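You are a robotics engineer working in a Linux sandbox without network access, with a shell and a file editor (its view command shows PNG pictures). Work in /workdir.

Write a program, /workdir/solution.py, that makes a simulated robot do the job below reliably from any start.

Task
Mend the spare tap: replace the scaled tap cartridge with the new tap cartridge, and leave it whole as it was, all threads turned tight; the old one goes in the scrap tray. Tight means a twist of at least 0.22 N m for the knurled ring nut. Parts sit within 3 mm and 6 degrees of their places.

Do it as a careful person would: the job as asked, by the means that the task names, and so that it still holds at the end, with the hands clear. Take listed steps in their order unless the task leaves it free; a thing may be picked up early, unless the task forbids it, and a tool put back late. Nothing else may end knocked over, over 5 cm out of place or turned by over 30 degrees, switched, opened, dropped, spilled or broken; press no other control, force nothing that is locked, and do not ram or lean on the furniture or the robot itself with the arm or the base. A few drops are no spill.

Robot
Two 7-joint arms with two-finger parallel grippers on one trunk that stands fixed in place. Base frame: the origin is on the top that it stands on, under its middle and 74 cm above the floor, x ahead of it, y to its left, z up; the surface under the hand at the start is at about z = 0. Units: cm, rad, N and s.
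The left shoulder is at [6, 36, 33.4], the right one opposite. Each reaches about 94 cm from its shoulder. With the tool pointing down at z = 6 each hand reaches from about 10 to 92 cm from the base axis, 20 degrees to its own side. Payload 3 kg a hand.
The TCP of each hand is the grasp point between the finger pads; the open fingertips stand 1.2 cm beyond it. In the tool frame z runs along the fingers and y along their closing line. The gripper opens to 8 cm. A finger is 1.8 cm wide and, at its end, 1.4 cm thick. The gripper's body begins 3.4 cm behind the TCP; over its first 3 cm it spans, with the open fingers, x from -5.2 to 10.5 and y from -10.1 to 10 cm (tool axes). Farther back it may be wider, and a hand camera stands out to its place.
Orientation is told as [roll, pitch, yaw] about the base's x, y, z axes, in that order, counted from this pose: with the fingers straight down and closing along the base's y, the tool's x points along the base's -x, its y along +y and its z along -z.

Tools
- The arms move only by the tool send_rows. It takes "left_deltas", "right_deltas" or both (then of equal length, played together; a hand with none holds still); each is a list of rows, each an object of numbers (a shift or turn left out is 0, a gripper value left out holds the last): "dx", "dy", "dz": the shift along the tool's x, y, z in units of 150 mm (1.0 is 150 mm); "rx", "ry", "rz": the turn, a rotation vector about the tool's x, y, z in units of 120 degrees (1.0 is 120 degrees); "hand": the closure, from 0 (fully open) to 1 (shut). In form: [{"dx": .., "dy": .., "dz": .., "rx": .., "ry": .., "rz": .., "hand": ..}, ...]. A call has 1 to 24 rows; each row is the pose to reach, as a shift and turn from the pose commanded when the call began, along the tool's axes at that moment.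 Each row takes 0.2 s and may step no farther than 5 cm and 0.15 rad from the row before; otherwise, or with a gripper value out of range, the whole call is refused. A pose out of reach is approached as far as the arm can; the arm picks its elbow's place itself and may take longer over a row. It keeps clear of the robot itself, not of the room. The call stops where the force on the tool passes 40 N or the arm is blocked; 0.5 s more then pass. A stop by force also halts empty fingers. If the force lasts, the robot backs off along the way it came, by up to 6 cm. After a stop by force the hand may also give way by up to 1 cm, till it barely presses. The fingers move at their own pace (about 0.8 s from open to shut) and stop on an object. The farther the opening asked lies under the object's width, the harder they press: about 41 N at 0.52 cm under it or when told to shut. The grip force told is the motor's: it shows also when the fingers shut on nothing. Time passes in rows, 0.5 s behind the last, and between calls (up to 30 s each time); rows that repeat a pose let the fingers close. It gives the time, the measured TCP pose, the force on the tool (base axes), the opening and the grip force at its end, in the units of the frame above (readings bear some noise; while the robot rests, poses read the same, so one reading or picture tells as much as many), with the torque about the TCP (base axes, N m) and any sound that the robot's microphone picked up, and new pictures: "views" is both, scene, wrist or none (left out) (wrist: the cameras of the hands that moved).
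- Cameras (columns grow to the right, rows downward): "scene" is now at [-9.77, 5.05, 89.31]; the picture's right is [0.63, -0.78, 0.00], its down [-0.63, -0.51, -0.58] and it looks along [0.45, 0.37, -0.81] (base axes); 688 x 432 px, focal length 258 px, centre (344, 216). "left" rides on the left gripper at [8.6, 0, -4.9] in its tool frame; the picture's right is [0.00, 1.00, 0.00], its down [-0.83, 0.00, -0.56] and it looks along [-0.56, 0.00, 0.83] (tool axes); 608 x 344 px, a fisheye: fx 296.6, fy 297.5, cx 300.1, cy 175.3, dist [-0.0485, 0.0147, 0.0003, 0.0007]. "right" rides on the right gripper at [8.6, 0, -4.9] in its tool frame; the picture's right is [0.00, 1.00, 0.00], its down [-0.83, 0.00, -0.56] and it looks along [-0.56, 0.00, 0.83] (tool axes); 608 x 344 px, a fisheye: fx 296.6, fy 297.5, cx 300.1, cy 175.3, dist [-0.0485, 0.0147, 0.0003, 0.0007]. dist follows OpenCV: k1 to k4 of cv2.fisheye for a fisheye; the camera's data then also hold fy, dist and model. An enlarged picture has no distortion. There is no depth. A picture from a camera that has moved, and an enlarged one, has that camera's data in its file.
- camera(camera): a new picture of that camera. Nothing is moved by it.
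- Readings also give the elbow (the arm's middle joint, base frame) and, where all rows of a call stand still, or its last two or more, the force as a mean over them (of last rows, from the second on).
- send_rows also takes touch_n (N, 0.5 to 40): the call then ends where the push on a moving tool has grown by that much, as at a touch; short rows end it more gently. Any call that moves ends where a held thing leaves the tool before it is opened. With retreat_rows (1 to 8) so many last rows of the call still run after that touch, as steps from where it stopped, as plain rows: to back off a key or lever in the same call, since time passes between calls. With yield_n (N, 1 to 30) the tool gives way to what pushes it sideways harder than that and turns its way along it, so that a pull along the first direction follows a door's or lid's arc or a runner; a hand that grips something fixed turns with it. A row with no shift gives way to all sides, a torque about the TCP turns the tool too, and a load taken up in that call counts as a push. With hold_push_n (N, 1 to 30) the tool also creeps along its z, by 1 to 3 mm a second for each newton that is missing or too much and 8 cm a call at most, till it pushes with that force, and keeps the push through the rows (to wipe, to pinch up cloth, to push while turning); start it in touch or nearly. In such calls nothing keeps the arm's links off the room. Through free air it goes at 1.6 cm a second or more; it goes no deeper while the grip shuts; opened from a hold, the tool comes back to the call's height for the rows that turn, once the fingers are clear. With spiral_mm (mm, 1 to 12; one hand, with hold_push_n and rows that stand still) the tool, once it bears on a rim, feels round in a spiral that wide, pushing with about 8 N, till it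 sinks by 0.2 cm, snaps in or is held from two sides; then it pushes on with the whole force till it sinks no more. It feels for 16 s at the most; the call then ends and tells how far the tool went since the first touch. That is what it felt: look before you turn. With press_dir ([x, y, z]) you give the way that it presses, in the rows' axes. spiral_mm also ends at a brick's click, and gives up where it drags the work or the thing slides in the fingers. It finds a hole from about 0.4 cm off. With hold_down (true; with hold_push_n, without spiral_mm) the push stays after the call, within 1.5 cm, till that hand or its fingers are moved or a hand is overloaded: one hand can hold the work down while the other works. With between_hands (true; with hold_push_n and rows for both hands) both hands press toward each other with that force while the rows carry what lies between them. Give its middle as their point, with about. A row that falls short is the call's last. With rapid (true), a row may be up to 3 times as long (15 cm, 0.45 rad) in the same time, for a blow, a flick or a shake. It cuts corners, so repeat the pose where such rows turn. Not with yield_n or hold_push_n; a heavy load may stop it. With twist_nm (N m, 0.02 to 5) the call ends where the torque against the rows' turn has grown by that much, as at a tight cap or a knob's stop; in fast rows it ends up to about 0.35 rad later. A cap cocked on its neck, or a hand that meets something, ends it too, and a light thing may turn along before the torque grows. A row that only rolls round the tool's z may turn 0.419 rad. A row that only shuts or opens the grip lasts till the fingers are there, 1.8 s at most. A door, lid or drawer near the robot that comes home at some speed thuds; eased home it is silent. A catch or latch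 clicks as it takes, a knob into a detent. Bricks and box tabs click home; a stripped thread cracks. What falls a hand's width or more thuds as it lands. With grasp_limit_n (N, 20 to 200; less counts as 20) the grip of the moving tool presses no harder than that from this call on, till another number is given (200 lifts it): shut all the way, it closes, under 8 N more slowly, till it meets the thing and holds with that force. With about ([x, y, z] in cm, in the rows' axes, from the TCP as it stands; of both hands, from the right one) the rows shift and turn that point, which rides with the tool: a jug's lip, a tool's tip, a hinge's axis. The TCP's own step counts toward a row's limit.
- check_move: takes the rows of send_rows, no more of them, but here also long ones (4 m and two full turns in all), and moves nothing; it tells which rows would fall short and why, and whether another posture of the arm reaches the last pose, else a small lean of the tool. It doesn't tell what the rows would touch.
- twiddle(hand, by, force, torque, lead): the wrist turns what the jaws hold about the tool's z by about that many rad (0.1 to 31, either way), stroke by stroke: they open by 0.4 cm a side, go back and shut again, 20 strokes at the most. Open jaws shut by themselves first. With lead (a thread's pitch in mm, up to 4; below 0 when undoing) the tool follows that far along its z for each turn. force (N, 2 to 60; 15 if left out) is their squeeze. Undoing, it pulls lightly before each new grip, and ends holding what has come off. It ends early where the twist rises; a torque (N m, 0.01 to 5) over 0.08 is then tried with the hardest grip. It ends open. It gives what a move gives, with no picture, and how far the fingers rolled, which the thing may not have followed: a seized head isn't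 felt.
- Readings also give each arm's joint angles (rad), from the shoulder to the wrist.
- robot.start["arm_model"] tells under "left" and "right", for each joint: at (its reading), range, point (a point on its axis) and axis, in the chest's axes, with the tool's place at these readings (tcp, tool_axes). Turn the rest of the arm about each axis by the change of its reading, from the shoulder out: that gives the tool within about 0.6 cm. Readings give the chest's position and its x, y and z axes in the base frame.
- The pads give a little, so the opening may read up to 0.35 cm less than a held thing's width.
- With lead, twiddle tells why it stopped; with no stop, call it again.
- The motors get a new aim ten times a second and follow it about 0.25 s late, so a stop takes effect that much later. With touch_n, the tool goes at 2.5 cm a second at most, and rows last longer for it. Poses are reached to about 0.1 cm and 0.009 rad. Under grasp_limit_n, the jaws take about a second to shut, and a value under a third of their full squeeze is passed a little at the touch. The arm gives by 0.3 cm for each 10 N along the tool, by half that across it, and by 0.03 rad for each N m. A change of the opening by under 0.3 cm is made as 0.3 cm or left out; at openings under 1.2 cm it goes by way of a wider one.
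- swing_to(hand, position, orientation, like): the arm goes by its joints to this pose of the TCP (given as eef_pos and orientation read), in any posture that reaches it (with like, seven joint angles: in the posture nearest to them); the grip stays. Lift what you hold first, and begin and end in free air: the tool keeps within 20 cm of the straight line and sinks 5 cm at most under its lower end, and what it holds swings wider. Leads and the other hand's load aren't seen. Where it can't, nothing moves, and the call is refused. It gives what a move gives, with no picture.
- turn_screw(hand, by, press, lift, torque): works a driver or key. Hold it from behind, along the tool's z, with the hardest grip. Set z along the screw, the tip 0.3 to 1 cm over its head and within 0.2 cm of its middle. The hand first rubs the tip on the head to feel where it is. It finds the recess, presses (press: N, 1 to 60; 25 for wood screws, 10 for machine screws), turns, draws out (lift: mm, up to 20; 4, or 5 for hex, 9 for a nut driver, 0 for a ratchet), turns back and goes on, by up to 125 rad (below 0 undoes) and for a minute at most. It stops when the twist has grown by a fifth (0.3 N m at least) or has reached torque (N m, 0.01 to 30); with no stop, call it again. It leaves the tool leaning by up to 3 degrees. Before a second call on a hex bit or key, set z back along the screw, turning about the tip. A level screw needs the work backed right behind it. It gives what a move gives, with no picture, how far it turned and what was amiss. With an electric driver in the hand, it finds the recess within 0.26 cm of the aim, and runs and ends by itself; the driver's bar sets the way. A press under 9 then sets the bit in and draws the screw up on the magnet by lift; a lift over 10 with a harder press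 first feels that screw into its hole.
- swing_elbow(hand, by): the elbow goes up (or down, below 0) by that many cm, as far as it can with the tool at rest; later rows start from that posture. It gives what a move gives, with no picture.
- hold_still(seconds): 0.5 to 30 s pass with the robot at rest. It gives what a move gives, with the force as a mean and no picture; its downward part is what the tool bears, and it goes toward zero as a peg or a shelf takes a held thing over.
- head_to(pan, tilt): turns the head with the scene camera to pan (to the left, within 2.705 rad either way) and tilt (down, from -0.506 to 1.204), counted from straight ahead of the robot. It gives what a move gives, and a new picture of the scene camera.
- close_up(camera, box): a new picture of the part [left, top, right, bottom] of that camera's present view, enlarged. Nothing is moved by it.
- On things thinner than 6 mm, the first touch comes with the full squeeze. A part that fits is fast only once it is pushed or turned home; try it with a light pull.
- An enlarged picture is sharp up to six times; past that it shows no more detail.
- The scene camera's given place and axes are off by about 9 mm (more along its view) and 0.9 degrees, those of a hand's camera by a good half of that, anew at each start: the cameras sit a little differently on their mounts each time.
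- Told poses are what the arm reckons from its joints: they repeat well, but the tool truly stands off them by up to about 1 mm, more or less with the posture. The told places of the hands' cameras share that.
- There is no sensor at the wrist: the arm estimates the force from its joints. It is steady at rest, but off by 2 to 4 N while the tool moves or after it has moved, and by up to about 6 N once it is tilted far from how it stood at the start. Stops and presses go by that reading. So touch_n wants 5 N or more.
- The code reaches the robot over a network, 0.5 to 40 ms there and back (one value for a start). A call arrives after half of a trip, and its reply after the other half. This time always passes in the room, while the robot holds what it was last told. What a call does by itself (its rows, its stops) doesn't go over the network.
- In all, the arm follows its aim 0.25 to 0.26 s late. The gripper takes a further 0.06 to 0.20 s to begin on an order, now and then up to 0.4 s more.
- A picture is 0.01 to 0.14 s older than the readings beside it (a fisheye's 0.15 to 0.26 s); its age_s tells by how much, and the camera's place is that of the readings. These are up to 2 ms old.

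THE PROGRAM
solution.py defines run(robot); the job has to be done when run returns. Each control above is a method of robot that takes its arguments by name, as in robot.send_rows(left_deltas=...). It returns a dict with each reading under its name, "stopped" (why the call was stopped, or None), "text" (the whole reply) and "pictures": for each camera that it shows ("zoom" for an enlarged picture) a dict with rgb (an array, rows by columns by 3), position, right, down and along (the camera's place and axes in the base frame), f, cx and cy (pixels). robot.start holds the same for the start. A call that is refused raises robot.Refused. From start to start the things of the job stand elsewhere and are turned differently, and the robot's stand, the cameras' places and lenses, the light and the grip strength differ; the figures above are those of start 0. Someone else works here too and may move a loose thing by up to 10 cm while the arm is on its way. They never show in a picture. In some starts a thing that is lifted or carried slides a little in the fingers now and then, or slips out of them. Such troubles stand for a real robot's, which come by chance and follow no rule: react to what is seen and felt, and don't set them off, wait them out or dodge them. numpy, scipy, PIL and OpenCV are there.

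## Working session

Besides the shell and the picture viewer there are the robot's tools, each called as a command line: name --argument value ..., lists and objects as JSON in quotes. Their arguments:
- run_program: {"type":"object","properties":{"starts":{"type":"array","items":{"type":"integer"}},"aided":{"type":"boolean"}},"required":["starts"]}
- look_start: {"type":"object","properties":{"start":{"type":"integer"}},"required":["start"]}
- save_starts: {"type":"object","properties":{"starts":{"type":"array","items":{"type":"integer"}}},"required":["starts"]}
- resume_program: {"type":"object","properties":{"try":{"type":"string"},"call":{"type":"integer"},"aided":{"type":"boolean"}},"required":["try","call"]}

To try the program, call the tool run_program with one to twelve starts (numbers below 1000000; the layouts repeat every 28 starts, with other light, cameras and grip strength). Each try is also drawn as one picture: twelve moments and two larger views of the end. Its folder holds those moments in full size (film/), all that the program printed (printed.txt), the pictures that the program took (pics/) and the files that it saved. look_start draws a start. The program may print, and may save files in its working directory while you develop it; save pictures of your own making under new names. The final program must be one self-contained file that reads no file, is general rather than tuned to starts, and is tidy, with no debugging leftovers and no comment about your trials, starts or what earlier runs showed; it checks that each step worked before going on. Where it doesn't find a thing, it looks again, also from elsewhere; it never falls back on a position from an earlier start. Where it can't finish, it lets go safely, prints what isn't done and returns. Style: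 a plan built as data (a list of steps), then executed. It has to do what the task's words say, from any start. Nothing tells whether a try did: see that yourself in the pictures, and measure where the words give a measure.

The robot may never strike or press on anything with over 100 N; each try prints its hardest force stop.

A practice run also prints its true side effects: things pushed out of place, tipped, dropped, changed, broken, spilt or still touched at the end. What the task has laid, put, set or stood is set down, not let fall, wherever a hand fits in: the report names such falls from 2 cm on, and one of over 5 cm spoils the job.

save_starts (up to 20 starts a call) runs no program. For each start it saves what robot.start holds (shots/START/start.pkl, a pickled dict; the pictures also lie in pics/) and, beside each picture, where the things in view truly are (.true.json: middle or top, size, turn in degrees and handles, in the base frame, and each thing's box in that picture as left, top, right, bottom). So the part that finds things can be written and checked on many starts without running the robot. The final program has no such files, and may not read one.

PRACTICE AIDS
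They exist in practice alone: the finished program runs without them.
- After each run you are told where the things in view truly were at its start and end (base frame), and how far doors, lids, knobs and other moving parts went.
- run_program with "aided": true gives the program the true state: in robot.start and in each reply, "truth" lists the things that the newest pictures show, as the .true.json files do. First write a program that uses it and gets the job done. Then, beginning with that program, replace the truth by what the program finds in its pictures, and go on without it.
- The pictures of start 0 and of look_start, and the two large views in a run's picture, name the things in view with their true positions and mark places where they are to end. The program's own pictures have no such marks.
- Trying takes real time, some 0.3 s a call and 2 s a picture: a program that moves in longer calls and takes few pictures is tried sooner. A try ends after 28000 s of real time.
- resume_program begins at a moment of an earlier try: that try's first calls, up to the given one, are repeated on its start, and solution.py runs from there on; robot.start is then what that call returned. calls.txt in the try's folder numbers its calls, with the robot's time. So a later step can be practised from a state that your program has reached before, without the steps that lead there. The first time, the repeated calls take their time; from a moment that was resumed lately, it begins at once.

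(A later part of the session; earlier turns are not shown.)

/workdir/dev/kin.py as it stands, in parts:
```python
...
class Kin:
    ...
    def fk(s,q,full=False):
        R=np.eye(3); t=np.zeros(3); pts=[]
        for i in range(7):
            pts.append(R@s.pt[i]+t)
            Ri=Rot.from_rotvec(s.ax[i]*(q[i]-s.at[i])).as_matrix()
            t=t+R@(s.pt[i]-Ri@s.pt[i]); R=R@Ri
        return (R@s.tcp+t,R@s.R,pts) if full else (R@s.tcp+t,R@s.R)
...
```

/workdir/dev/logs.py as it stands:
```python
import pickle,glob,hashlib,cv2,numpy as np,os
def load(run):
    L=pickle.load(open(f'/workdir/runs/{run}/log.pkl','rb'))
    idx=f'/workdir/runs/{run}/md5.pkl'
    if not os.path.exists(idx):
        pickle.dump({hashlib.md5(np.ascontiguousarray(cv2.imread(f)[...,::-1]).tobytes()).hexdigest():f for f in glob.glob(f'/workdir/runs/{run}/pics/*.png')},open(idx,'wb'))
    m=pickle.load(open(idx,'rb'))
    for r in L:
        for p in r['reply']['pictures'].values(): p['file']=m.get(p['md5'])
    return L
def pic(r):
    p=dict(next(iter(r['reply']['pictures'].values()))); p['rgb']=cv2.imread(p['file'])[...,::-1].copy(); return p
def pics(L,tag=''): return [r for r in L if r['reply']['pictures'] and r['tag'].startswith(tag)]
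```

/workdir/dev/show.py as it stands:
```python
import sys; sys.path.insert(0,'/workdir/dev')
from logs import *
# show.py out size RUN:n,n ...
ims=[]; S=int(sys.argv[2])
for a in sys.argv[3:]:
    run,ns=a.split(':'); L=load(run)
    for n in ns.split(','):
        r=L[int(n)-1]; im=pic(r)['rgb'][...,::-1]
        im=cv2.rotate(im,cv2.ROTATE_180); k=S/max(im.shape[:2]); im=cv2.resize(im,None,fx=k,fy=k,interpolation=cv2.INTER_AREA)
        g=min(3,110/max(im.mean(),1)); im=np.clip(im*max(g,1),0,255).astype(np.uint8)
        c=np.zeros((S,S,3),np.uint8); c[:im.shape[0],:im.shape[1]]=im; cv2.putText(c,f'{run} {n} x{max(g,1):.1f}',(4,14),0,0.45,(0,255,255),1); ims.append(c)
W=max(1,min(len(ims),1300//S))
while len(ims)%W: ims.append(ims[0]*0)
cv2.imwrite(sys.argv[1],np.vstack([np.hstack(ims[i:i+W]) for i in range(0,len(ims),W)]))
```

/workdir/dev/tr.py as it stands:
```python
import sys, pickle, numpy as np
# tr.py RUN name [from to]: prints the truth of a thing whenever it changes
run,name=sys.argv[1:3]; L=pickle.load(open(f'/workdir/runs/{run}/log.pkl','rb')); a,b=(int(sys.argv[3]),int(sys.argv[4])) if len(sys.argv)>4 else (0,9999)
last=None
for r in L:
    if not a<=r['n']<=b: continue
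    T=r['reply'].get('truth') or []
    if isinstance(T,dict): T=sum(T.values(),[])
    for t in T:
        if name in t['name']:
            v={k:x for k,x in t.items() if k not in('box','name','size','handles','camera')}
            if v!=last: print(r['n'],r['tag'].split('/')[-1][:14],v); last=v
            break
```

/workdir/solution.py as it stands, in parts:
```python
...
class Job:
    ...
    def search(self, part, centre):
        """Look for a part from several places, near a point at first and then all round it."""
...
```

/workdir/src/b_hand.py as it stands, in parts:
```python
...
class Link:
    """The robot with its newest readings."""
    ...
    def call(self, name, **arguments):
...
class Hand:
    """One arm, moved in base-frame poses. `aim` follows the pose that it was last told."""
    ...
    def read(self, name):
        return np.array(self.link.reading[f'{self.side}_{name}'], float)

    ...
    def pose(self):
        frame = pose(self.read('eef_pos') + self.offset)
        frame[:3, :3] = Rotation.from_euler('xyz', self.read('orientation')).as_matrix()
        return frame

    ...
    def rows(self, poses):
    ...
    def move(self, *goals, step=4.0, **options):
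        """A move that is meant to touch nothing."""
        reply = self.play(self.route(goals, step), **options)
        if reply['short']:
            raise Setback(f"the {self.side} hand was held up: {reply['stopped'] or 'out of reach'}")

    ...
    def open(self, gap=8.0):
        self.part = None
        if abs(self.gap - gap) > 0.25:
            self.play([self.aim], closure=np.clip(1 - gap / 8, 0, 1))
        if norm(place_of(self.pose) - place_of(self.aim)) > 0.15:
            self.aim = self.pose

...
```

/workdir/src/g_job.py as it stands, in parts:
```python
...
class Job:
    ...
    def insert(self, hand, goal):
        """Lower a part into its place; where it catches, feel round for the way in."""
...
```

View /workdir/runs/023_start7/film.png

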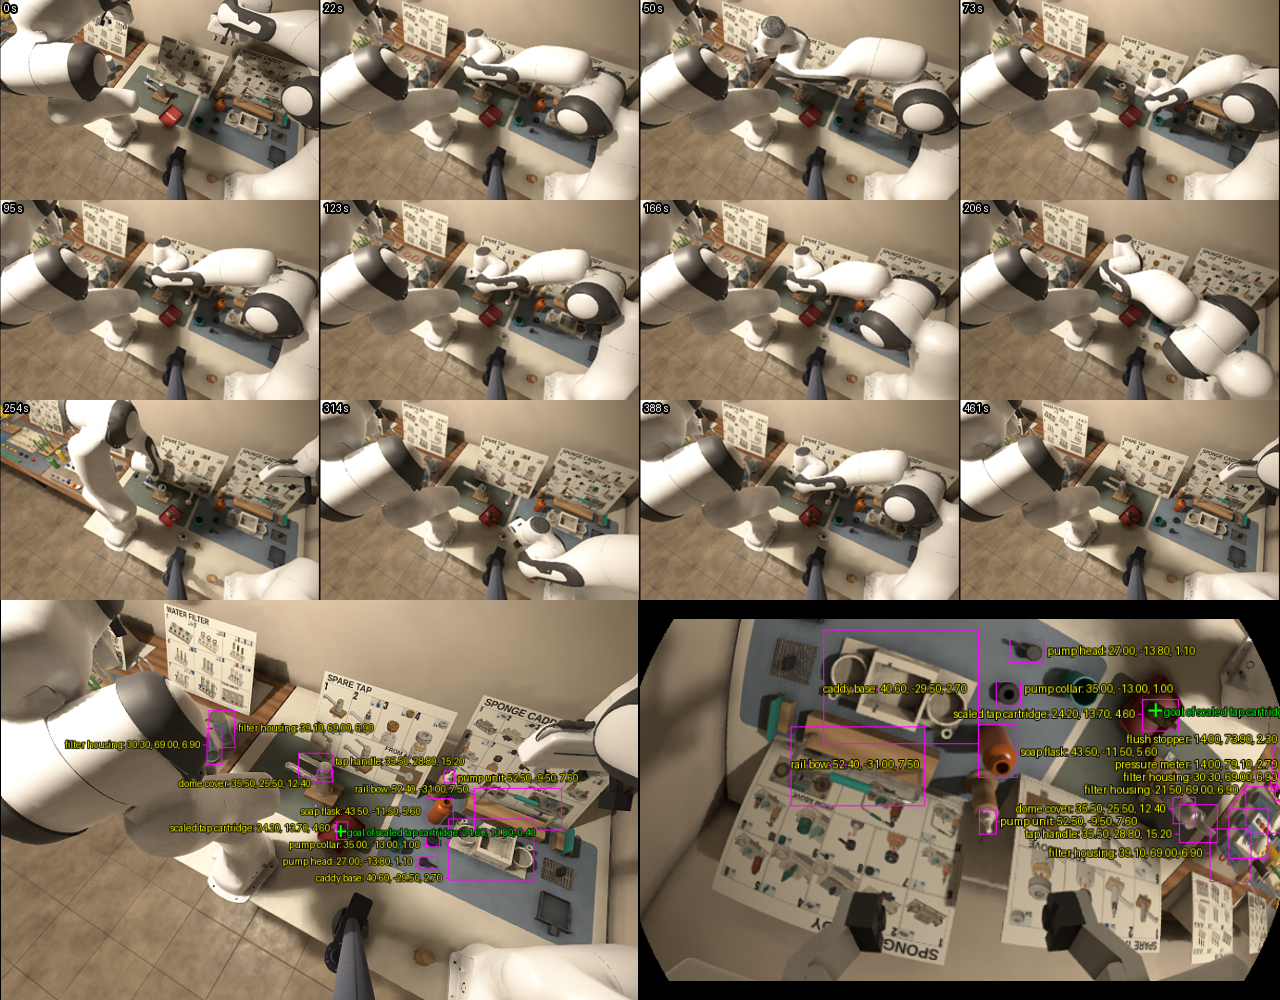

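```bash
cd /workdir && cat dev/kin.py; python3 - <<'E'
import pickle,numpy as np
s=pickle.load(open('/workdir/shots/0/start.pkl','rb'))
for side in('left','right'):
    m=s['arm_model'][side]
    for k,v in m.items(): print(side,k,np.round(v,3).tolist())
import glob
for f in sorted(glob.glob('/workdir/shots/*/start.pkl'),key=lambda f:int(f.split('/')[-2]))[:28]:
    s=pickle.load(open(f,'rb')); print(f.split('/')[-2],np.round(s['left_eef_pos']).tolist(),np.round(s['right_eef_pos']).tolist(),end='; ')
for run in ('023_start1','023_start14'):
    L=pickle.load(open(f'/workdir/runs/{run}/log.pkl','rb')); r=L[60]['reply']; print([ (r['reply']['left_joint angles'],r['reply']['left_elbow']) for r in L[4:9] if 'left_elbow' in r['reply']][0])
E
```

```text
import numpy as np, pickle
from scipy.spatial.transform import Rotation as Rot
from scipy.optimize import least_squares
class Kin:
    def __init__(s, m, chest):
        s.at=np.array(m['at']); s.rng=np.array(m['range']); s.pt=np.array(m['point'])+chest; s.ax=np.array(m['axis']); s.ax/=np.linalg.norm(s.ax,axis=1)[:,None]
        s.tcp=np.array(m['tcp'])+chest; s.R=np.array(m['tool_axes']).T
    def fk(s,q,full=False):
        R=np.eye(3); t=np.zeros(3); pts=[]
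        for i in range(7):
            pts.append(R@s.pt[i]+t)
            Ri=Rot.from_rotvec(s.ax[i]*(q[i]-s.at[i])).as_matrix()
            t=t+R@(s.pt[i]-Ri@s.pt[i]); R=R@Ri
        return (R@s.tcp+t,R@s.R,pts) if full else (R@s.tcp+t,R@s.R)
if __name__=='__main__':
    st=pickle.load(open('shots/0/start.pkl','rb'))
    for side in ['left','right']:
        k=Kin(st['arm_model'][side],np.array([0,0,33.4]))
        print(side,k.fk(np.zeros(7),True))
    k=Kin(st['arm_model']['left'],np.array([0,0,33.4]))
    print(k.fk([-0.363, -1.367, 0.468, 2.95, 0.497, 1.442, -3.115]))
    print(k.fk([-0.049, -1.019, 0.503, 2.978, 0.464, 1.161, 0.035]))
left at [-0.464, -0.61, 0.015, 2.473, 0.009, 1.279, -0.452]
left range [[-2.862, 2.862], [-1.728, 1.728], [-2.862, 2.862], [0.105, 3.037], [-2.862, 2.862], [-0.576, 3.124], [-3.648, 2.077]]
left point [[6.0, 36.0, 0.0], [6.0, 36.0, 0.0], [-10.19, 27.9, 25.9], [-4.09, 30.81, 30.63], [31.12, 47.93, 27.46], [31.12, 47.93, 27.46], [39.03, 51.79, 16.76]]
left axis [[0.0, 0.0, -1.0], [-0.448, 0.894, 0.0], [0.512, 0.256, -0.82], [-0.437, 0.9, 0.008], [-0.86, -0.42, 0.288], [-0.439, 0.898, 0.0], [0.0, 0.0, 1.0]]Traceback (most recent call last):
  File "<stdin>", line 5, in <module>
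    return _wrapfunc(a, 'round', decimals=decimals, out=out)
    return _wrapit(obj, method, *args, **kwds)
    result = getattr(arr, method)(*args, **kwds)
numpy._core._exceptions._UFuncOutputCastingError: Cannot cast ufunc 'multiply' output from dtype('float64') to dtype('bool') with casting rule 'same_kind'
```

```bash
cd /workdir && cat > /tmp/ik.py <<'E'
import sys; sys.path.insert(0,'/workdir/dev')
from kin import *
st=pickle.load(open('/workdir/shots/0/start.pkl','rb')); k=Kin(st['arm_model']['left'],np.array([0,0,33.4]))
np.set_printoptions(precision=2,suppress=True)
for pos,q1 in [((22,72,46),-1.15),((22,72,46),0.42),((14,72,50),0.42),((14,72,50),0.0),((30,66,50),0.42),((30,66,50),0.0),((0,72,50),-1.7),((-12,68,50),-2.1)]:
    best=None
    for q3 in(-1,0,1):
      def f(x):
        p,R=k.fk(np.r_[q1,x,0]); return np.r_[p-pos,20*R[:2,2],20*(R[2,2]+1)]
      r=least_squares(f,[-0.4,q3,2.3,0,1.3],bounds=(k.rng[1:6,0],k.rng[1:6,1]))
      if best is None or r.cost<best.cost: best=r
    q=np.r_[q1,best.x,-0.5]; p,R,pts=k.fk(q,True)
    print(pos,round(best.cost,2),q.round(2).tolist(),'elbow',pts[3], Rot.from_matrix(R@np.diag([-1,1,-1])).as_euler('xyz'))
E
python3 /tmp/ik.py
```

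```text
(22, 72, 46) 0.0 [-1.15, -0.52, -0.0, 2.26, -0.0, 1.41, -0.5] elbow [ 2.46 28.12 64.9 ] [-0.    0.    0.65]
(22, 72, 46) 0.0 [0.42, -1.25, -0.85, 2.17, -0.86, 1.92, -0.5] elbow [-17.26  53.18  48.59] [-0.   0.  -0.2]
(14, 72, 50) 0.0 [0.42, -1.4, -0.72, 2.09, -0.9, 2.17, -0.5] elbow [-19.28  53.23  44.85] [-0.    0.   -0.16]
(14, 72, 50) 0.0 [0.0, -1.05, -0.75, 2.14, -0.66, 1.84, -0.5] elbow [-18.44  41.64  54.33] [-0.    0.    0.14]
(30, 66, 50) 0.0 [0.42, -0.97, -0.78, 2.12, -0.63, 1.78, -0.5] elbow [-12.47  50.58  56.06] [-0.   -0.   -0.26]
(30, 66, 50) 0.0 [0.0, -0.72, -0.61, 2.15, -0.39, 1.61, -0.5] elbow [-9.64 40.74 61.69] [-0.  0.  0.]
(0, 72, 50) 0.0 [-1.7, -0.6, -0.03, 2.21, -0.01, 1.53, -0.5] elbow [ 7.21 25.03 64.14] [-0.   -0.    1.22]
(-12, 68, 50) 0.0 [-2.1, -0.59, 0.01, 2.21, 0.01, 1.53, -0.5] elbow [11.55 26.71 64.22] [-0.   -0.    1.59]
```

```bash
cd /workdir && cat src/a_base.py src/c_view.py src/d_room.py src/e_parts.py src/b_hand.py > solution.py && cat >> solution.py <<'E'
import re
def run(robot):
    link = Link(robot); R, L = Hand(link, 'right'), Hand(link, 'left')
    R.move(pose((36, 5, 40), 0))
    for name, pos, like in [('cur', (22,72,46), [-1.15,-0.52,0,2.26,0,1.41,-0.5]), ('nat78', (40,70,50), [-0.78,-0.2,0,1.9,0,1.3,-0.5]),
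            ('q0', (30,66,50), [0,-0.72,-0.61,2.15,-0.39,1.61,-0.5]), ('q.42', (30,66,50), [0.42,-0.97,-0.78,2.12,-0.63,1.78,-0.5]), ('q.8', (36,62,50), [0.8,-0.9,-0.9,2.0,-0.63,1.78,-0.5])]:
        try: link.call('swing_to', hand='left', position=list(pos), orientation=[0,0,0.0], like=like)
        except Setback as e: print(e); continue
        out = []
        for b in (-1.2, -0.5, 0.0):
            for z, yaw in ((7.6, 0), (7.6, 1.5), (7.6, -2.4), (20, 0), (20, 1.5)):
                goals = [pose((6 + d * np.cos(b), 36 + d * np.sin(b), z), yaw) for d in np.arange(32, 9, -1.0)]
                t = link.call('check_move', right_deltas=R.rows(goals))['text']
                m = re.search(r'row (\d+): the arm ([a-z\' ]+)', t)
                out.append('ok' if not m else f"{33 - int(m[1])}{'o' if 'other' in m[2] else 'b' if 'body' in m[2] else 's'}")
            out.append('|')
        print(name, L.read('joint angles').round(1), *out)
E
```

```text
(no output)
```

run_program --starts '[0]' --aided true

```text
start 0: the program ran to its end; ended at 9 s after 81 calls; force stops 0; side effects: none; picture: runs/024_start0/film.png
truly, at the start (base frame, cm): new tap cartridge middle [24.6, 32.5, 4.2], turned -102.0 degrees; tap handle middle [35.5, 28.9, 15.0], turned -90.0 degrees; dome cover middle [35.5, 25.5, 12.3], turned -90.0 degrees; scrap tray top [22.8, 11.2, 0.4], turned 11.0 degrees; filter housing middle [39.1, 69.0, 6.9], turned -90.0 degrees; filter housing middle [30.3, 69.0, 6.9], turned -90.0 degrees; pump unit middle [52.5, -9.5, 7.6], turned -90.0 degrees; filter housing middle [21.5, 69.0, 6.9], turned -90.0 degrees; leaflet middle [57.6, 20.7, 13.3], turned -103.0 degrees; turned pump stand middle [52.5, -9.5, 5.0], turned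 -90.0 degrees; soap flask middle [43.5, -11.5, 5.6], turned -90.0 degrees
truly, at the end (base frame, cm): new tap cartridge middle [24.6, 32.5, 4.2], turned -102.0 degrees; tap handle middle [35.5, 28.9, 15.0], turned -90.0 degrees; dome cover middle [35.5, 25.5, 12.3], turned -90.0 degrees; scrap tray top [22.8, 11.2, 0.4], turned 11.0 degrees; pump unit middle [52.5, -9.5, 7.6], turned -90.0 degrees; soap flask middle [43.5, -11.5, 5.6], turned -90.0 degrees; brush pot middle [28.5, -3.0, 2.4], turned -90.0 degrees; leaflet middle [57.6, 20.7, 13.3], turned -103.0 degrees; turned pump stand middle [52.5, -9.5, 5.0], turned -90.0 degrees; scrap tray middle [22.8, 11.2, 1.1], turned 11.0 degrees; filter housing middle [39.1, 69.0, 6.9], turned -90.0 degrees; filter housing middle [30.3, 69.0, 6.9], turned -90.0 degrees; pump collar middle [35.0, -13.0, 1.0], turned -90.0 degrees; pump head middle [27.0, -13.8, 1.1], turned -90.0 degrees; filter housing middle [21.5, 69.0, 6.9], turned -90.0 degrees
cur [-0.7 -0.6 -0.4  2.3 -0.2  1.4 -1. ] 19b 18o 32b 23o 19o | 19b 19b 32b 18o 22o | 22o 21o 32b 23o 22o |
nat78 [-0.5 -0.3 -0.2  1.9 -0.1  1.5 -0.7] 19b 18o 32b 22o 19o | 19b 19b 32b 17o 21o | 21o 22o 32b 24o 22o |
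q0 [-0.  -0.7 -0.6  2.2 -0.4  1.6 -0.5] 19b 17o 32b 18o 18o | 19b 19b 32b 14o 17o | 20b 20b 32b 17o 18o |
q.42 [ 0.3 -0.9 -0.7  2.1 -0.6  1.7 -0.3] 19b 15b 32b 15o 16o | 19b 19b 32b 13o 15o | 20b 20b 32b 16o 18o |
q.8 [ 0.5 -0.9 -0.8  2.1 -0.6  1.7 -0.1] 19b 15b 32b 14o 14o | 19b 19b 32b 12o 15o | 20b 20b 32b 17o 19o |
```

```bash
cd /workdir && cat > dev/elb.py <<'E'
import pickle,numpy as np,sys,glob
for d in sorted(glob.glob(f'/workdir/runs/{sys.argv[1]}_*')):
    L=pickle.load(open(d+'/log.pkl','rb')); out=[]
    for side,sh in(('right',(6,-36)),('left',(6,36))):
        R=[r['reply'] for r in L if side+'_elbow' in r['reply']]
        E=np.array([r[side+'_elbow'] for r in R]); P=np.array([r[side+'_eef_pos'] for r in R]); Q=np.array([r[side+'_joint angles'] for r in R])
        u=P[:,:2]-sh; u/=np.linalg.norm(u,axis=1)[:,None]; e=E[:,:2]-sh; off=u[:,0]*e[:,1]-u[:,1]*e[:,0]
        out.append(f"{side[0]}: off {off.min():.0f}..{off.max():.0f} ex {E[:,0].min():.0f}..{E[:,0].max():.0f} ey {E[:,1].min():.0f}..{E[:,1].max():.0f} ez {E[:,2].min():.0f} q6 {Q[:,5].min():.1f} q4 {Q[:,3].min():.1f}..{Q[:,3].max():.1f}")
    print(d.split('_')[-1],' | '.join(out))
E
python3 dev/elb.py 023; python3 dev/err.py 023_start7 292 340 60 | grep -v 'close r\|check r' | cut -c1-170 | tail -26; python3 - <<'E'
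import pickle,glob
for d in sorted(glob.glob('/workdir/runs/023_*')):
    ev=pickle.load(open(d+'/ev.pkl','rb'))
    print(d[-7:],[ (e['notes']['seat'][[2,3,5]].tolist()) for e in ev if e['name'].startswith('check_seat')], [e['notes']['twists'][0].tolist() for e in ev if e['name'].startswith('screw_home')])
E
```

```text
start0 r: off -15..7 ex -10..30 ey -39..-9 ez 46 q6 0.0 q4 1.2..3.0 | l: off -0..11 ex -7..-4 ey 31..34 ez 63 q6 1.4 q4 2.2..2.4
start1 r: off -9..16 ex -4..25 ey -35..-6 ez 46 q6 0.1 q4 1.2..3.0 | l: off 2..14 ex -9..-6 ey 33..36 ez 62 q6 1.4 q4 2.2..2.4
start10 r: off -16..7 ex -10..31 ey -36..-12 ez 48 q6 0.0 q4 1.2..3.0 | l: off 0..12 ex -8..3 ey 35..35 ez 63 q6 1.3 q4 2.2..2.2
start14 r: off -15..12 ex -11..30 ey -40..-12 ez 46 q6 0.3 q4 1.2..2.7 | l: off -16..14 ex -10..13 ey 18..40 ez 61 q6 0.2 q4 2.2..3.0
start16 r: off -15..5 ex -9..30 ey -39..-12 ez 48 q6 -0.2 q4 1.2..3.0 | l: off 1..17 ex -11..-11 ey 33..38 ez 61 q6 1.4 q4 2.2..2.5
start3 r: off -15..6 ex -10..30 ey -48..-9 ez 48 q6 -0.0 q4 1.2..3.0 | l: off -0..19 ex -13..23 ey 25..40 ez 59 q6 0.8 q4 2.2..2.9
start4 r: off -16..7 ex -7..31 ey -43..-11 ez 47 q6 -0.0 q4 1.2..3.0 | l: off 1..11 ex -7..-3 ey 32..34 ez 63 q6 1.3 q4 2.2..2.4
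start5 r: off -4..2 ex 5..19 ey -35..-6 ez 38 q6 1.2 q4 0.4..2.2 | l: off 1..18 ex -13..-9 ey 35..39 ez 60 q6 1.4 q4 2.2..2.5
start6 r: off -14..4 ex -9..30 ey -39..-13 ez 48 q6 0.2 q4 1.2..2.5 | l: off -2..13 ex -9..-5 ey 32..40 ez 62 q6 0.8 q4 2.2..2.9
start7 r: off -16..11 ex -7..26 ey -55..-9 ez 51 q6 -0.0 q4 1.2..3.0 | l: off -2..12 ex -7..18 ey 29..42 ez 63 q6 0.2 q4 2.2..2.8
start8 r: off -4..1 ex 5..19 ey -35..-6 ez 38 q6 1.3 q4 0.4..2.2 | l: off 0..12 ex -7..-1 ey 33..34 ez 63 q6 1.3 q4 2.2..2.3
start9 r: off -13..5 ex -7..29 ey -43..-8 ez 41 q6 0.2 q4 1.1..2.7 | l: off 3..20 ex -13..-10 ey 36..41 ez 59 q6 1.4 q4 2.2..2.5
298 pick send_ r8 touch=9 [15.93,1.38,2.72] [-0.0,-0.0,-2.62] F[0.9,-0.9,2.3] g6.71 q7 -1.81 hardest press of base, trunk or arm so far: 68 N | stops so 
299 pick send_ r1  [15.82,1.35,2.72] [0.0,-0.0,-2.62] F[1.4,-0.3,1.7] g6.71 q7 -1.80 hardest press of base, trunk or arm so far: 68 N | stops so 
300 pick send_ r4 touch=9 [15.78,1.38,1.75] [0.0,-0.0,-2.62] F[1.0,-0.5,1.6] g6.71 q7 -1.76 hardest press of base, trunk or arm so far: 68 N | stops so 
301 pick send_ r1 grasp=200 [15.79,1.38,1.75] [0.0,0.0,-2.62] F[1.0,-0.4,1.6] g4.64 q7 -1.76 hardest press of base, trunk or arm so far: 68 N | stops so 
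302 pick send_ r2  [15.79,1.37,3.75] [0.0,-0.0,-2.62] F[0.1,-0.6,-0.1] g4.64 q7 -1.84 hardest press of base, trunk or arm so far: 68 N | stops so 
305 travel send_ r12  [35.2,25.51,18.85] [0.0,0.01,-2.81] F[0.3,-0.2,0.1] g4.64 q7 -2.09 hardest press of base, trunk or arm so far: 68 N | stops so 
309 mount send_ r2  [35.25,25.49,17.3] [0.0,0.01,-2.81] F[1.2,-0.4,0.6] g4.64 q7 -2.09 hardest press of base, trunk or arm so far: 68 N | stops so 
310 mount send_ r1  [35.49,25.46,17.21] [0.0,0.0,-2.81] F[0.4,0.7,0.4] g4.64 q7 -2.09 hardest press of base, trunk or arm so far: 68 N | stops so 
311 insert send_ r19 touch=6 [35.42,25.48,13.06] [0.0,0.0,-2.81] F[0.6,-0.1,2.9] g4.64 q7 -2.07 hardest press of base, trunk or arm so far: 68 N | stops so 
312 mount send_ r4 hold_=20 [35.45,25.55,13.02] [0.0,0.01,-2.81] F[-2.6,-5.4,19.3] g4.64 q7 -2.07 hardest press of base, trunk or arm so far: 68 N | stops so 
313 mount send_ r1  [35.44,25.52,13.05] [0.0,0.01,-2.81] F[0.5,0.0,1.1] g6.64 q7 -2.07 hardest press of base, trunk or arm so far: 68 N | stops so 
314 mount send_ r4  [35.39,25.49,19.02] [0.01,0.01,-2.81] F[0.5,-0.5,-1.0] g6.64 q7 -2.10 hardest press of base, trunk or arm so far: 68 N | stops so 
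318 travel send_ r24  [37.85,9.88,11.64] [-0.0,0.0,0.5] F[0.1,1.9,-0.2] g6.64 q7 0.52 hardest press of base, trunk or arm so far: 68 N | stops so 
319 travel send_ r5  [38.26,7.29,8.88] [-0.0,-0.0,0.0] F[0.7,0.3,1.0] g6.64 q7 0.94 hardest press of base, trunk or arm so far: 68 N | stops so 
322 pick send_ r1  [38.25,7.28,8.88] [-0.01,-0.0,0.0] F[0.7,0.3,1.0] g6.14 q7 0.94 hardest press of base, trunk or arm so far: 68 N | stops so 
323 pick send_ r7 touch=9 [38.12,7.47,2.69] [0.0,0.0,0.0] F[0.9,0.8,0.9] g6.14 q7 0.92 hardest press of base, trunk or arm so far: 68 N | stops so 
324 pick send_ r1  [38.24,7.41,2.7] [0.0,0.0,0.0] F[0.2,0.8,0.5] g6.14 q7 0.92 hardest press of base, trunk or arm so far: 68 N | stops so 
325 pick send_ r4 touch=9 [38.23,7.41,1.71] [0.0,0.0,0.0] F[0.8,0.8,1.6] g6.14 q7 0.92 hardest press of base, trunk or arm so far: 68 N | stops so 
326 pick send_ r1 grasp=200 [38.22,7.41,1.71] [0.0,0.0,-0.0] F[0.9,0.7,1.9] g4.14 q7 0.92 hardest press of base, trunk or arm so far: 68 N | stops so 
327 pick send_ r2  [38.19,7.38,3.75] [0.0,0.0,-0.0] F[1.6,-0.3,-1.8] g4.14 q7 0.92 hardest press of base, trunk or arm so far: 68 N | stops so 
330 travel send_ r17  [35.53,25.52,18.88] [0.0,0.04,1.57] F[0.7,-1.7,-0.8] g4.14 q7 -0.33 hardest press of base, trunk or arm so far: 68 N | stops so 
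334 mount send_ r2  [35.51,25.44,17.33] [0.0,0.04,1.57] F[1.3,-0.5,1.3] g4.14 q7 -0.33 hardest press of base, trunk or arm so far: 68 N | stops so 
335 insert send_ r10 touch=6 [35.53,25.45,15.29] [0.0,0.03,1.57] F[0.9,0.0,1.4] g4.14 q7 -0.34 hardest press of base, trunk or arm so far: 68 N | stops so 
336 mount send_ r1  [35.53,25.45,15.28] [0.0,0.03,1.57] F[1.1,0.0,1.5] g6.14 q7 -0.34 hardest press of base, trunk or arm so far: 68 N | stops so 
337 mount send_ r4  [35.53,25.42,22.25] [0.0,0.03,1.57] F[0.9,0.3,0.3] g6.14 q7 -0.35 hardest press of base, trunk or arm so far: 68 N | stops so 
340 travel send_ r14  [35.63,-22.02,44.2] [0.0,-0.0,0.4] F[0.3,0.8,-1.1] g6.14 q7 0.08 hardest press of base, trunk or arm so far: 68 N | stops so 
_start0 [[0.1, 0.0, 0.4], [-0.02, 0.02, 0.46], [0.1, 0.01, 0.51], [0.14, 0.01, 0.55]] [[0.1, 0.33, 0.15, 0.12, -0.08, -0.2, 0.15, 0.33, 0.23, 0.27, 0.0, -0.11]]
_start1 [] []
start10 [[0.02, 0.01, 0.46], [-0.07, 0.03, 0.56], [0.01, 0.01, 0.57], [0.13, 0.0, 0.53]] [[-0.04, 0.27, 0.21, 0.24, 0.0, 0.11, 0.04, 0.4, 0.15, 0.15, 0.13, -0.12]]
start14 [[0.03, 0.01, 0.44], [-0.02, 0.02, 0.55], [0.06, 0.01, 0.52], [0.07, 0.02, 0.45]] [[0.01, 0.14, 0.16, -0.03, 0.0, 0.46, 0.41, 0.24, 0.04, 0.13, -0.05, -0.2]]
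start16 [[0.0, 0.0, 0.48], [0.01, 0.02, 0.55], [0.04, 0.01, 0.53], [0.16, 0.01, 0.54]] [[0.04, 0.45, 0.25, 0.33, 0.16, 0.12, 0.54, 0.52, 0.62, 0.25, 0.32, 0.16]]
_start3 [[0.13, 0.01, 0.49], [0.07, 0.02, 0.47], [0.06, 0.02, 0.47], [0.12, 0.01, 0.43]] [[0.1, -0.01, 0.53, 0.36, 0.26, 0.16, 0.01, -0.05, 0.48, 0.37, 0.41, 0.03]]
_start4 [[0.01, 0.01, 0.46], [-0.03, 0.02, 0.51], [0.01, 0.0, 0.56], [0.13, 0.01, 0.51]] [[0.0, 0.29, 0.24, -0.1, -0.13, 0.33, 0.5, 0.29, 0.34, 0.4, 0.23, 0.0]]
_start5 [] []
_start6 [] []
_start7 [[0.07, 0.01, 0.49], [-0.06, 0.03, 0.38], [0.19, 0.01, 0.51], [-0.05, 0.01, 0.5]] [[-0.14, 0.26, 0.05, 0.05, -0.06, -0.22, 0.35, 0.32, 0.3, 0.14, -0.04, -0.22]]
_start8 [] []
_start9 [[0.0, 0.0, 0.51], [-0.05, 0.03, 0.57], [0.1, 0.0, 0.51], [0.14, 0.0, 0.6]] [[0.0, 0.5, 0.47, 0.49, 0.19, 0.2, 0.03, 0.21, 0.46, 0.33, 0.29, 0.16]]
```

```bash
cd /workdir && python3 - <<'E'
import pickle,glob,re
for d in sorted(glob.glob('/workdir/runs/023_*')):
    L=pickle.load(open(d+'/log.pkl','rb')); out=[]
    for r in L:
        t=r['reply']['text']; m=re.search(r'heard: (.*)',t); tag=r['tag'].split('/')
        if m or ('hold_push_n' in r['args'] and 'screw' not in r['tag']) or (tag[-1].startswith('insert') and ('dome' in tag[0] or 'handle' in tag[0])):
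            out.append(f"{tag[0].replace('take_off','off').replace('mount','on')[:7]}/{tag[-1][:3]}{r['args'].get('hold_push_n','')} z{r['reply']['right_eef_pos'][2]} {m[1] if m else ''}")
    if out: print(d[-2:],'; '.join(out))
E
python3 dev/tr.py 023_start7 'dome' 309 340;  python3 dev/tr.py 023_start7 'handle' 326 340; python3 dev/tr.py 023_start9 'dome' 255 295;  python3 dev/tr.py 023_start9 'handle' 280 295
```

```text
t0 off:dom/pic z12.71 pop; on:dome/ins z12.95 ; on:dome/mou20 z12.84 snap; on:hand/ins z15.14 
t1 off:dom/lif z13.62 pop; off:rin/tra z20.36 thud
10 off:dom/lif z13.62 pop; on:new /ins8 z14.22 ; on:dome/ins z12.92 ; on:dome/mou20 z12.79 snap; on:hand/ins z16.45 ; on:hand/ins8 z15.13 
14 off:dom/lif z13.62 pop; on:dome/ins z12.95 ; on:dome/mou20 z12.82 snap; on:hand/ins z16.45 ; on:hand/ins8 z15.1 
16 off:dom/pic z12.74 pop; on:dome/ins z13.22 ; on:dome/mou20 z12.88 snap; on:hand/ins z16.42 ; on:hand/ins8 z15.11 
t3 off:dom/lif z13.69 pop; on:dome/ins z12.92 ; on:dome/mou20 z12.76 snap; on:hand/ins z15.13 
t4 off:dom/lif z13.56 pop; on:dome/ins z13.08 ; on:dome/ins8 z12.85 ; on:dome/mou20 z12.74 snap; on:hand/ins z16.38 ; on:hand/ins8 z15.08 
t6 off:dom/lif z13.59 pop
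t7 off:dom/lif z13.79 pop; on:new /ins8 z14.3 ; on:dome/ins z13.06 ; on:dome/mou20 z13.02 ; on:hand/ins z15.29 
t9 off:dom/pic z12.79 pop; on:dome/ins z13.12 ; on:dome/mou20 z12.79 snap; on:hand/ins z15.2 
309 mount:dome cov {'centre': [35.3, 25.5, 16.7], 'yaw': 109.0, 'tilt': 1, 'foot_top_z': [15.5, 17.8]}
310 mount:dome cov {'centre': [35.5, 25.5, 16.6], 'yaw': 109.0, 'tilt': 0, 'foot_top_z': [15.5, 17.7]}
311 insert:right {'centre': [35.5, 25.5, 12.4], 'yaw': 109.0, 'tilt': 0, 'foot_top_z': [11.3, 13.5]}
312 mount:dome cov {'centre': [35.5, 25.6, 12.4], 'yaw': 109.0, 'tilt': 0, 'foot_top_z': [11.3, 13.5]}
313 mount:dome cov {'centre': [35.5, 25.5, 12.4], 'yaw': 109.0, 'tilt': 0, 'foot_top_z': [11.3, 13.5]}
335 insert:right {'centre': [35.5, 25.6, 12.4], 'yaw': 109.0, 'tilt': 1, 'foot_top_z': [11.3, 13.6]}
336 mount:handle {'centre': [35.5, 25.5, 12.4], 'yaw': 109.0, 'tilt': 0, 'foot_top_z': [11.3, 13.5]}
326 pick:right:han {'centre': [41.6, 7.5, 1.7], 'yaw': -179.0, 'tilt': 0, 'foot_top_z': [0.0, 3.4]}
327 pick:right:han {'centre': [41.6, 7.4, 3.7], 'yaw': -179.0, 'tilt': 0, 'foot_top_z': [2.0, 5.4]}
330 travel:right {'centre': [35.5, 28.9, 18.7], 'yaw': -90.0, 'tilt': 2, 'foot_top_z': [16.9, 20.6]}
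331 sight_load:rig {'centre': [35.5, 28.9, 18.7], 'yaw': -90.0, 'tilt': 2, 'foot_top_z': [16.8, 20.6]}
334 mount:handle {'centre': [35.5, 28.8, 17.2], 'yaw': -89.0, 'tilt': 2, 'foot_top_z': [15.3, 19.1]}
335 insert:right {'centre': [35.5, 28.9, 15.2], 'yaw': -89.0, 'tilt': 1, 'foot_top_z': [13.4, 17.0]}
336 mount:handle {'centre': [35.5, 28.8, 15.2], 'yaw': -89.0, 'tilt': 0, 'foot_top_z': [13.5, 16.9]}
255 pick:right:dom {'centre': [15.9, 2.9, 1.1], 'yaw': -90.0, 'tilt': 0, 'foot_top_z': [0.0, 2.2]}
257 pick:right:dom {'centre': [16.0, 2.9, 3.1], 'yaw': -90.0, 'tilt': 0, 'foot_top_z': [2.0, 4.2]}
260 travel:right {'centre': [35.4, 25.5, 18.1], 'yaw': -102.0, 'tilt': 0, 'foot_top_z': [17.0, 19.2]}
264 mount:dome cov {'centre': [35.5, 25.5, 16.5], 'yaw': -102.0, 'tilt': 0, 'foot_top_z': [15.4, 17.7]}
265 mount:dome cov {'centre': [35.6, 25.5, 16.6], 'yaw': -102.0, 'tilt': 0, 'foot_top_z': [15.5, 17.7]}
266 insert:right {'centre': [35.5, 25.5, 12.6], 'yaw': -102.0, 'tilt': 0, 'foot_top_z': [11.5, 13.7]}
267 mount:dome cov {'centre': [35.5, 25.5, 12.3], 'yaw': -101.0, 'tilt': 0, 'foot_top_z': [11.2, 13.4]}
280 pick:right:han {'centre': [29.8, 9.0, 1.7], 'yaw': 29.0, 'tilt': 0, 'foot_top_z': [0.0, 3.4]}
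281 pick:right:han {'centre': [29.7, 9.1, 3.7], 'yaw': 29.0, 'tilt': 0, 'foot_top_z': [2.0, 5.4]}
284 travel:right {'centre': [35.6, 28.9, 18.8], 'yaw': -90.0, 'tilt': 1, 'foot_top_z': [17.0, 20.6]}
285 sight_load:rig {'centre': [35.7, 28.8, 18.9], 'yaw': -90.0, 'tilt': 1, 'foot_top_z': [17.1, 20.7]}
288 mount:handle {'centre': [35.5, 28.7, 17.1], 'yaw': -90.0, 'tilt': 1, 'foot_top_z': [15.3, 19.0]}
289 mount:handle {'centre': [35.5, 28.7, 17.2], 'yaw': -90.0, 'tilt': 1, 'foot_top_z': [15.3, 19.0]}
290 insert:right {'centre': [35.5, 28.8, 15.1], 'yaw': -90.0, 'tilt': 1, 'foot_top_z': [13.3, 17.0]}
291 mount:handle {'centre': [35.5, 28.8, 15.0], 'yaw': -90.0, 'tilt': 3, 'foot_top_z': [13.0, 17.0]}
```

```bash
cd /workdir && python3 dev/show.py pics/a.png 320 023_start3:309,321,360 023_start1:129 && echo ok
```

```text
ok
```

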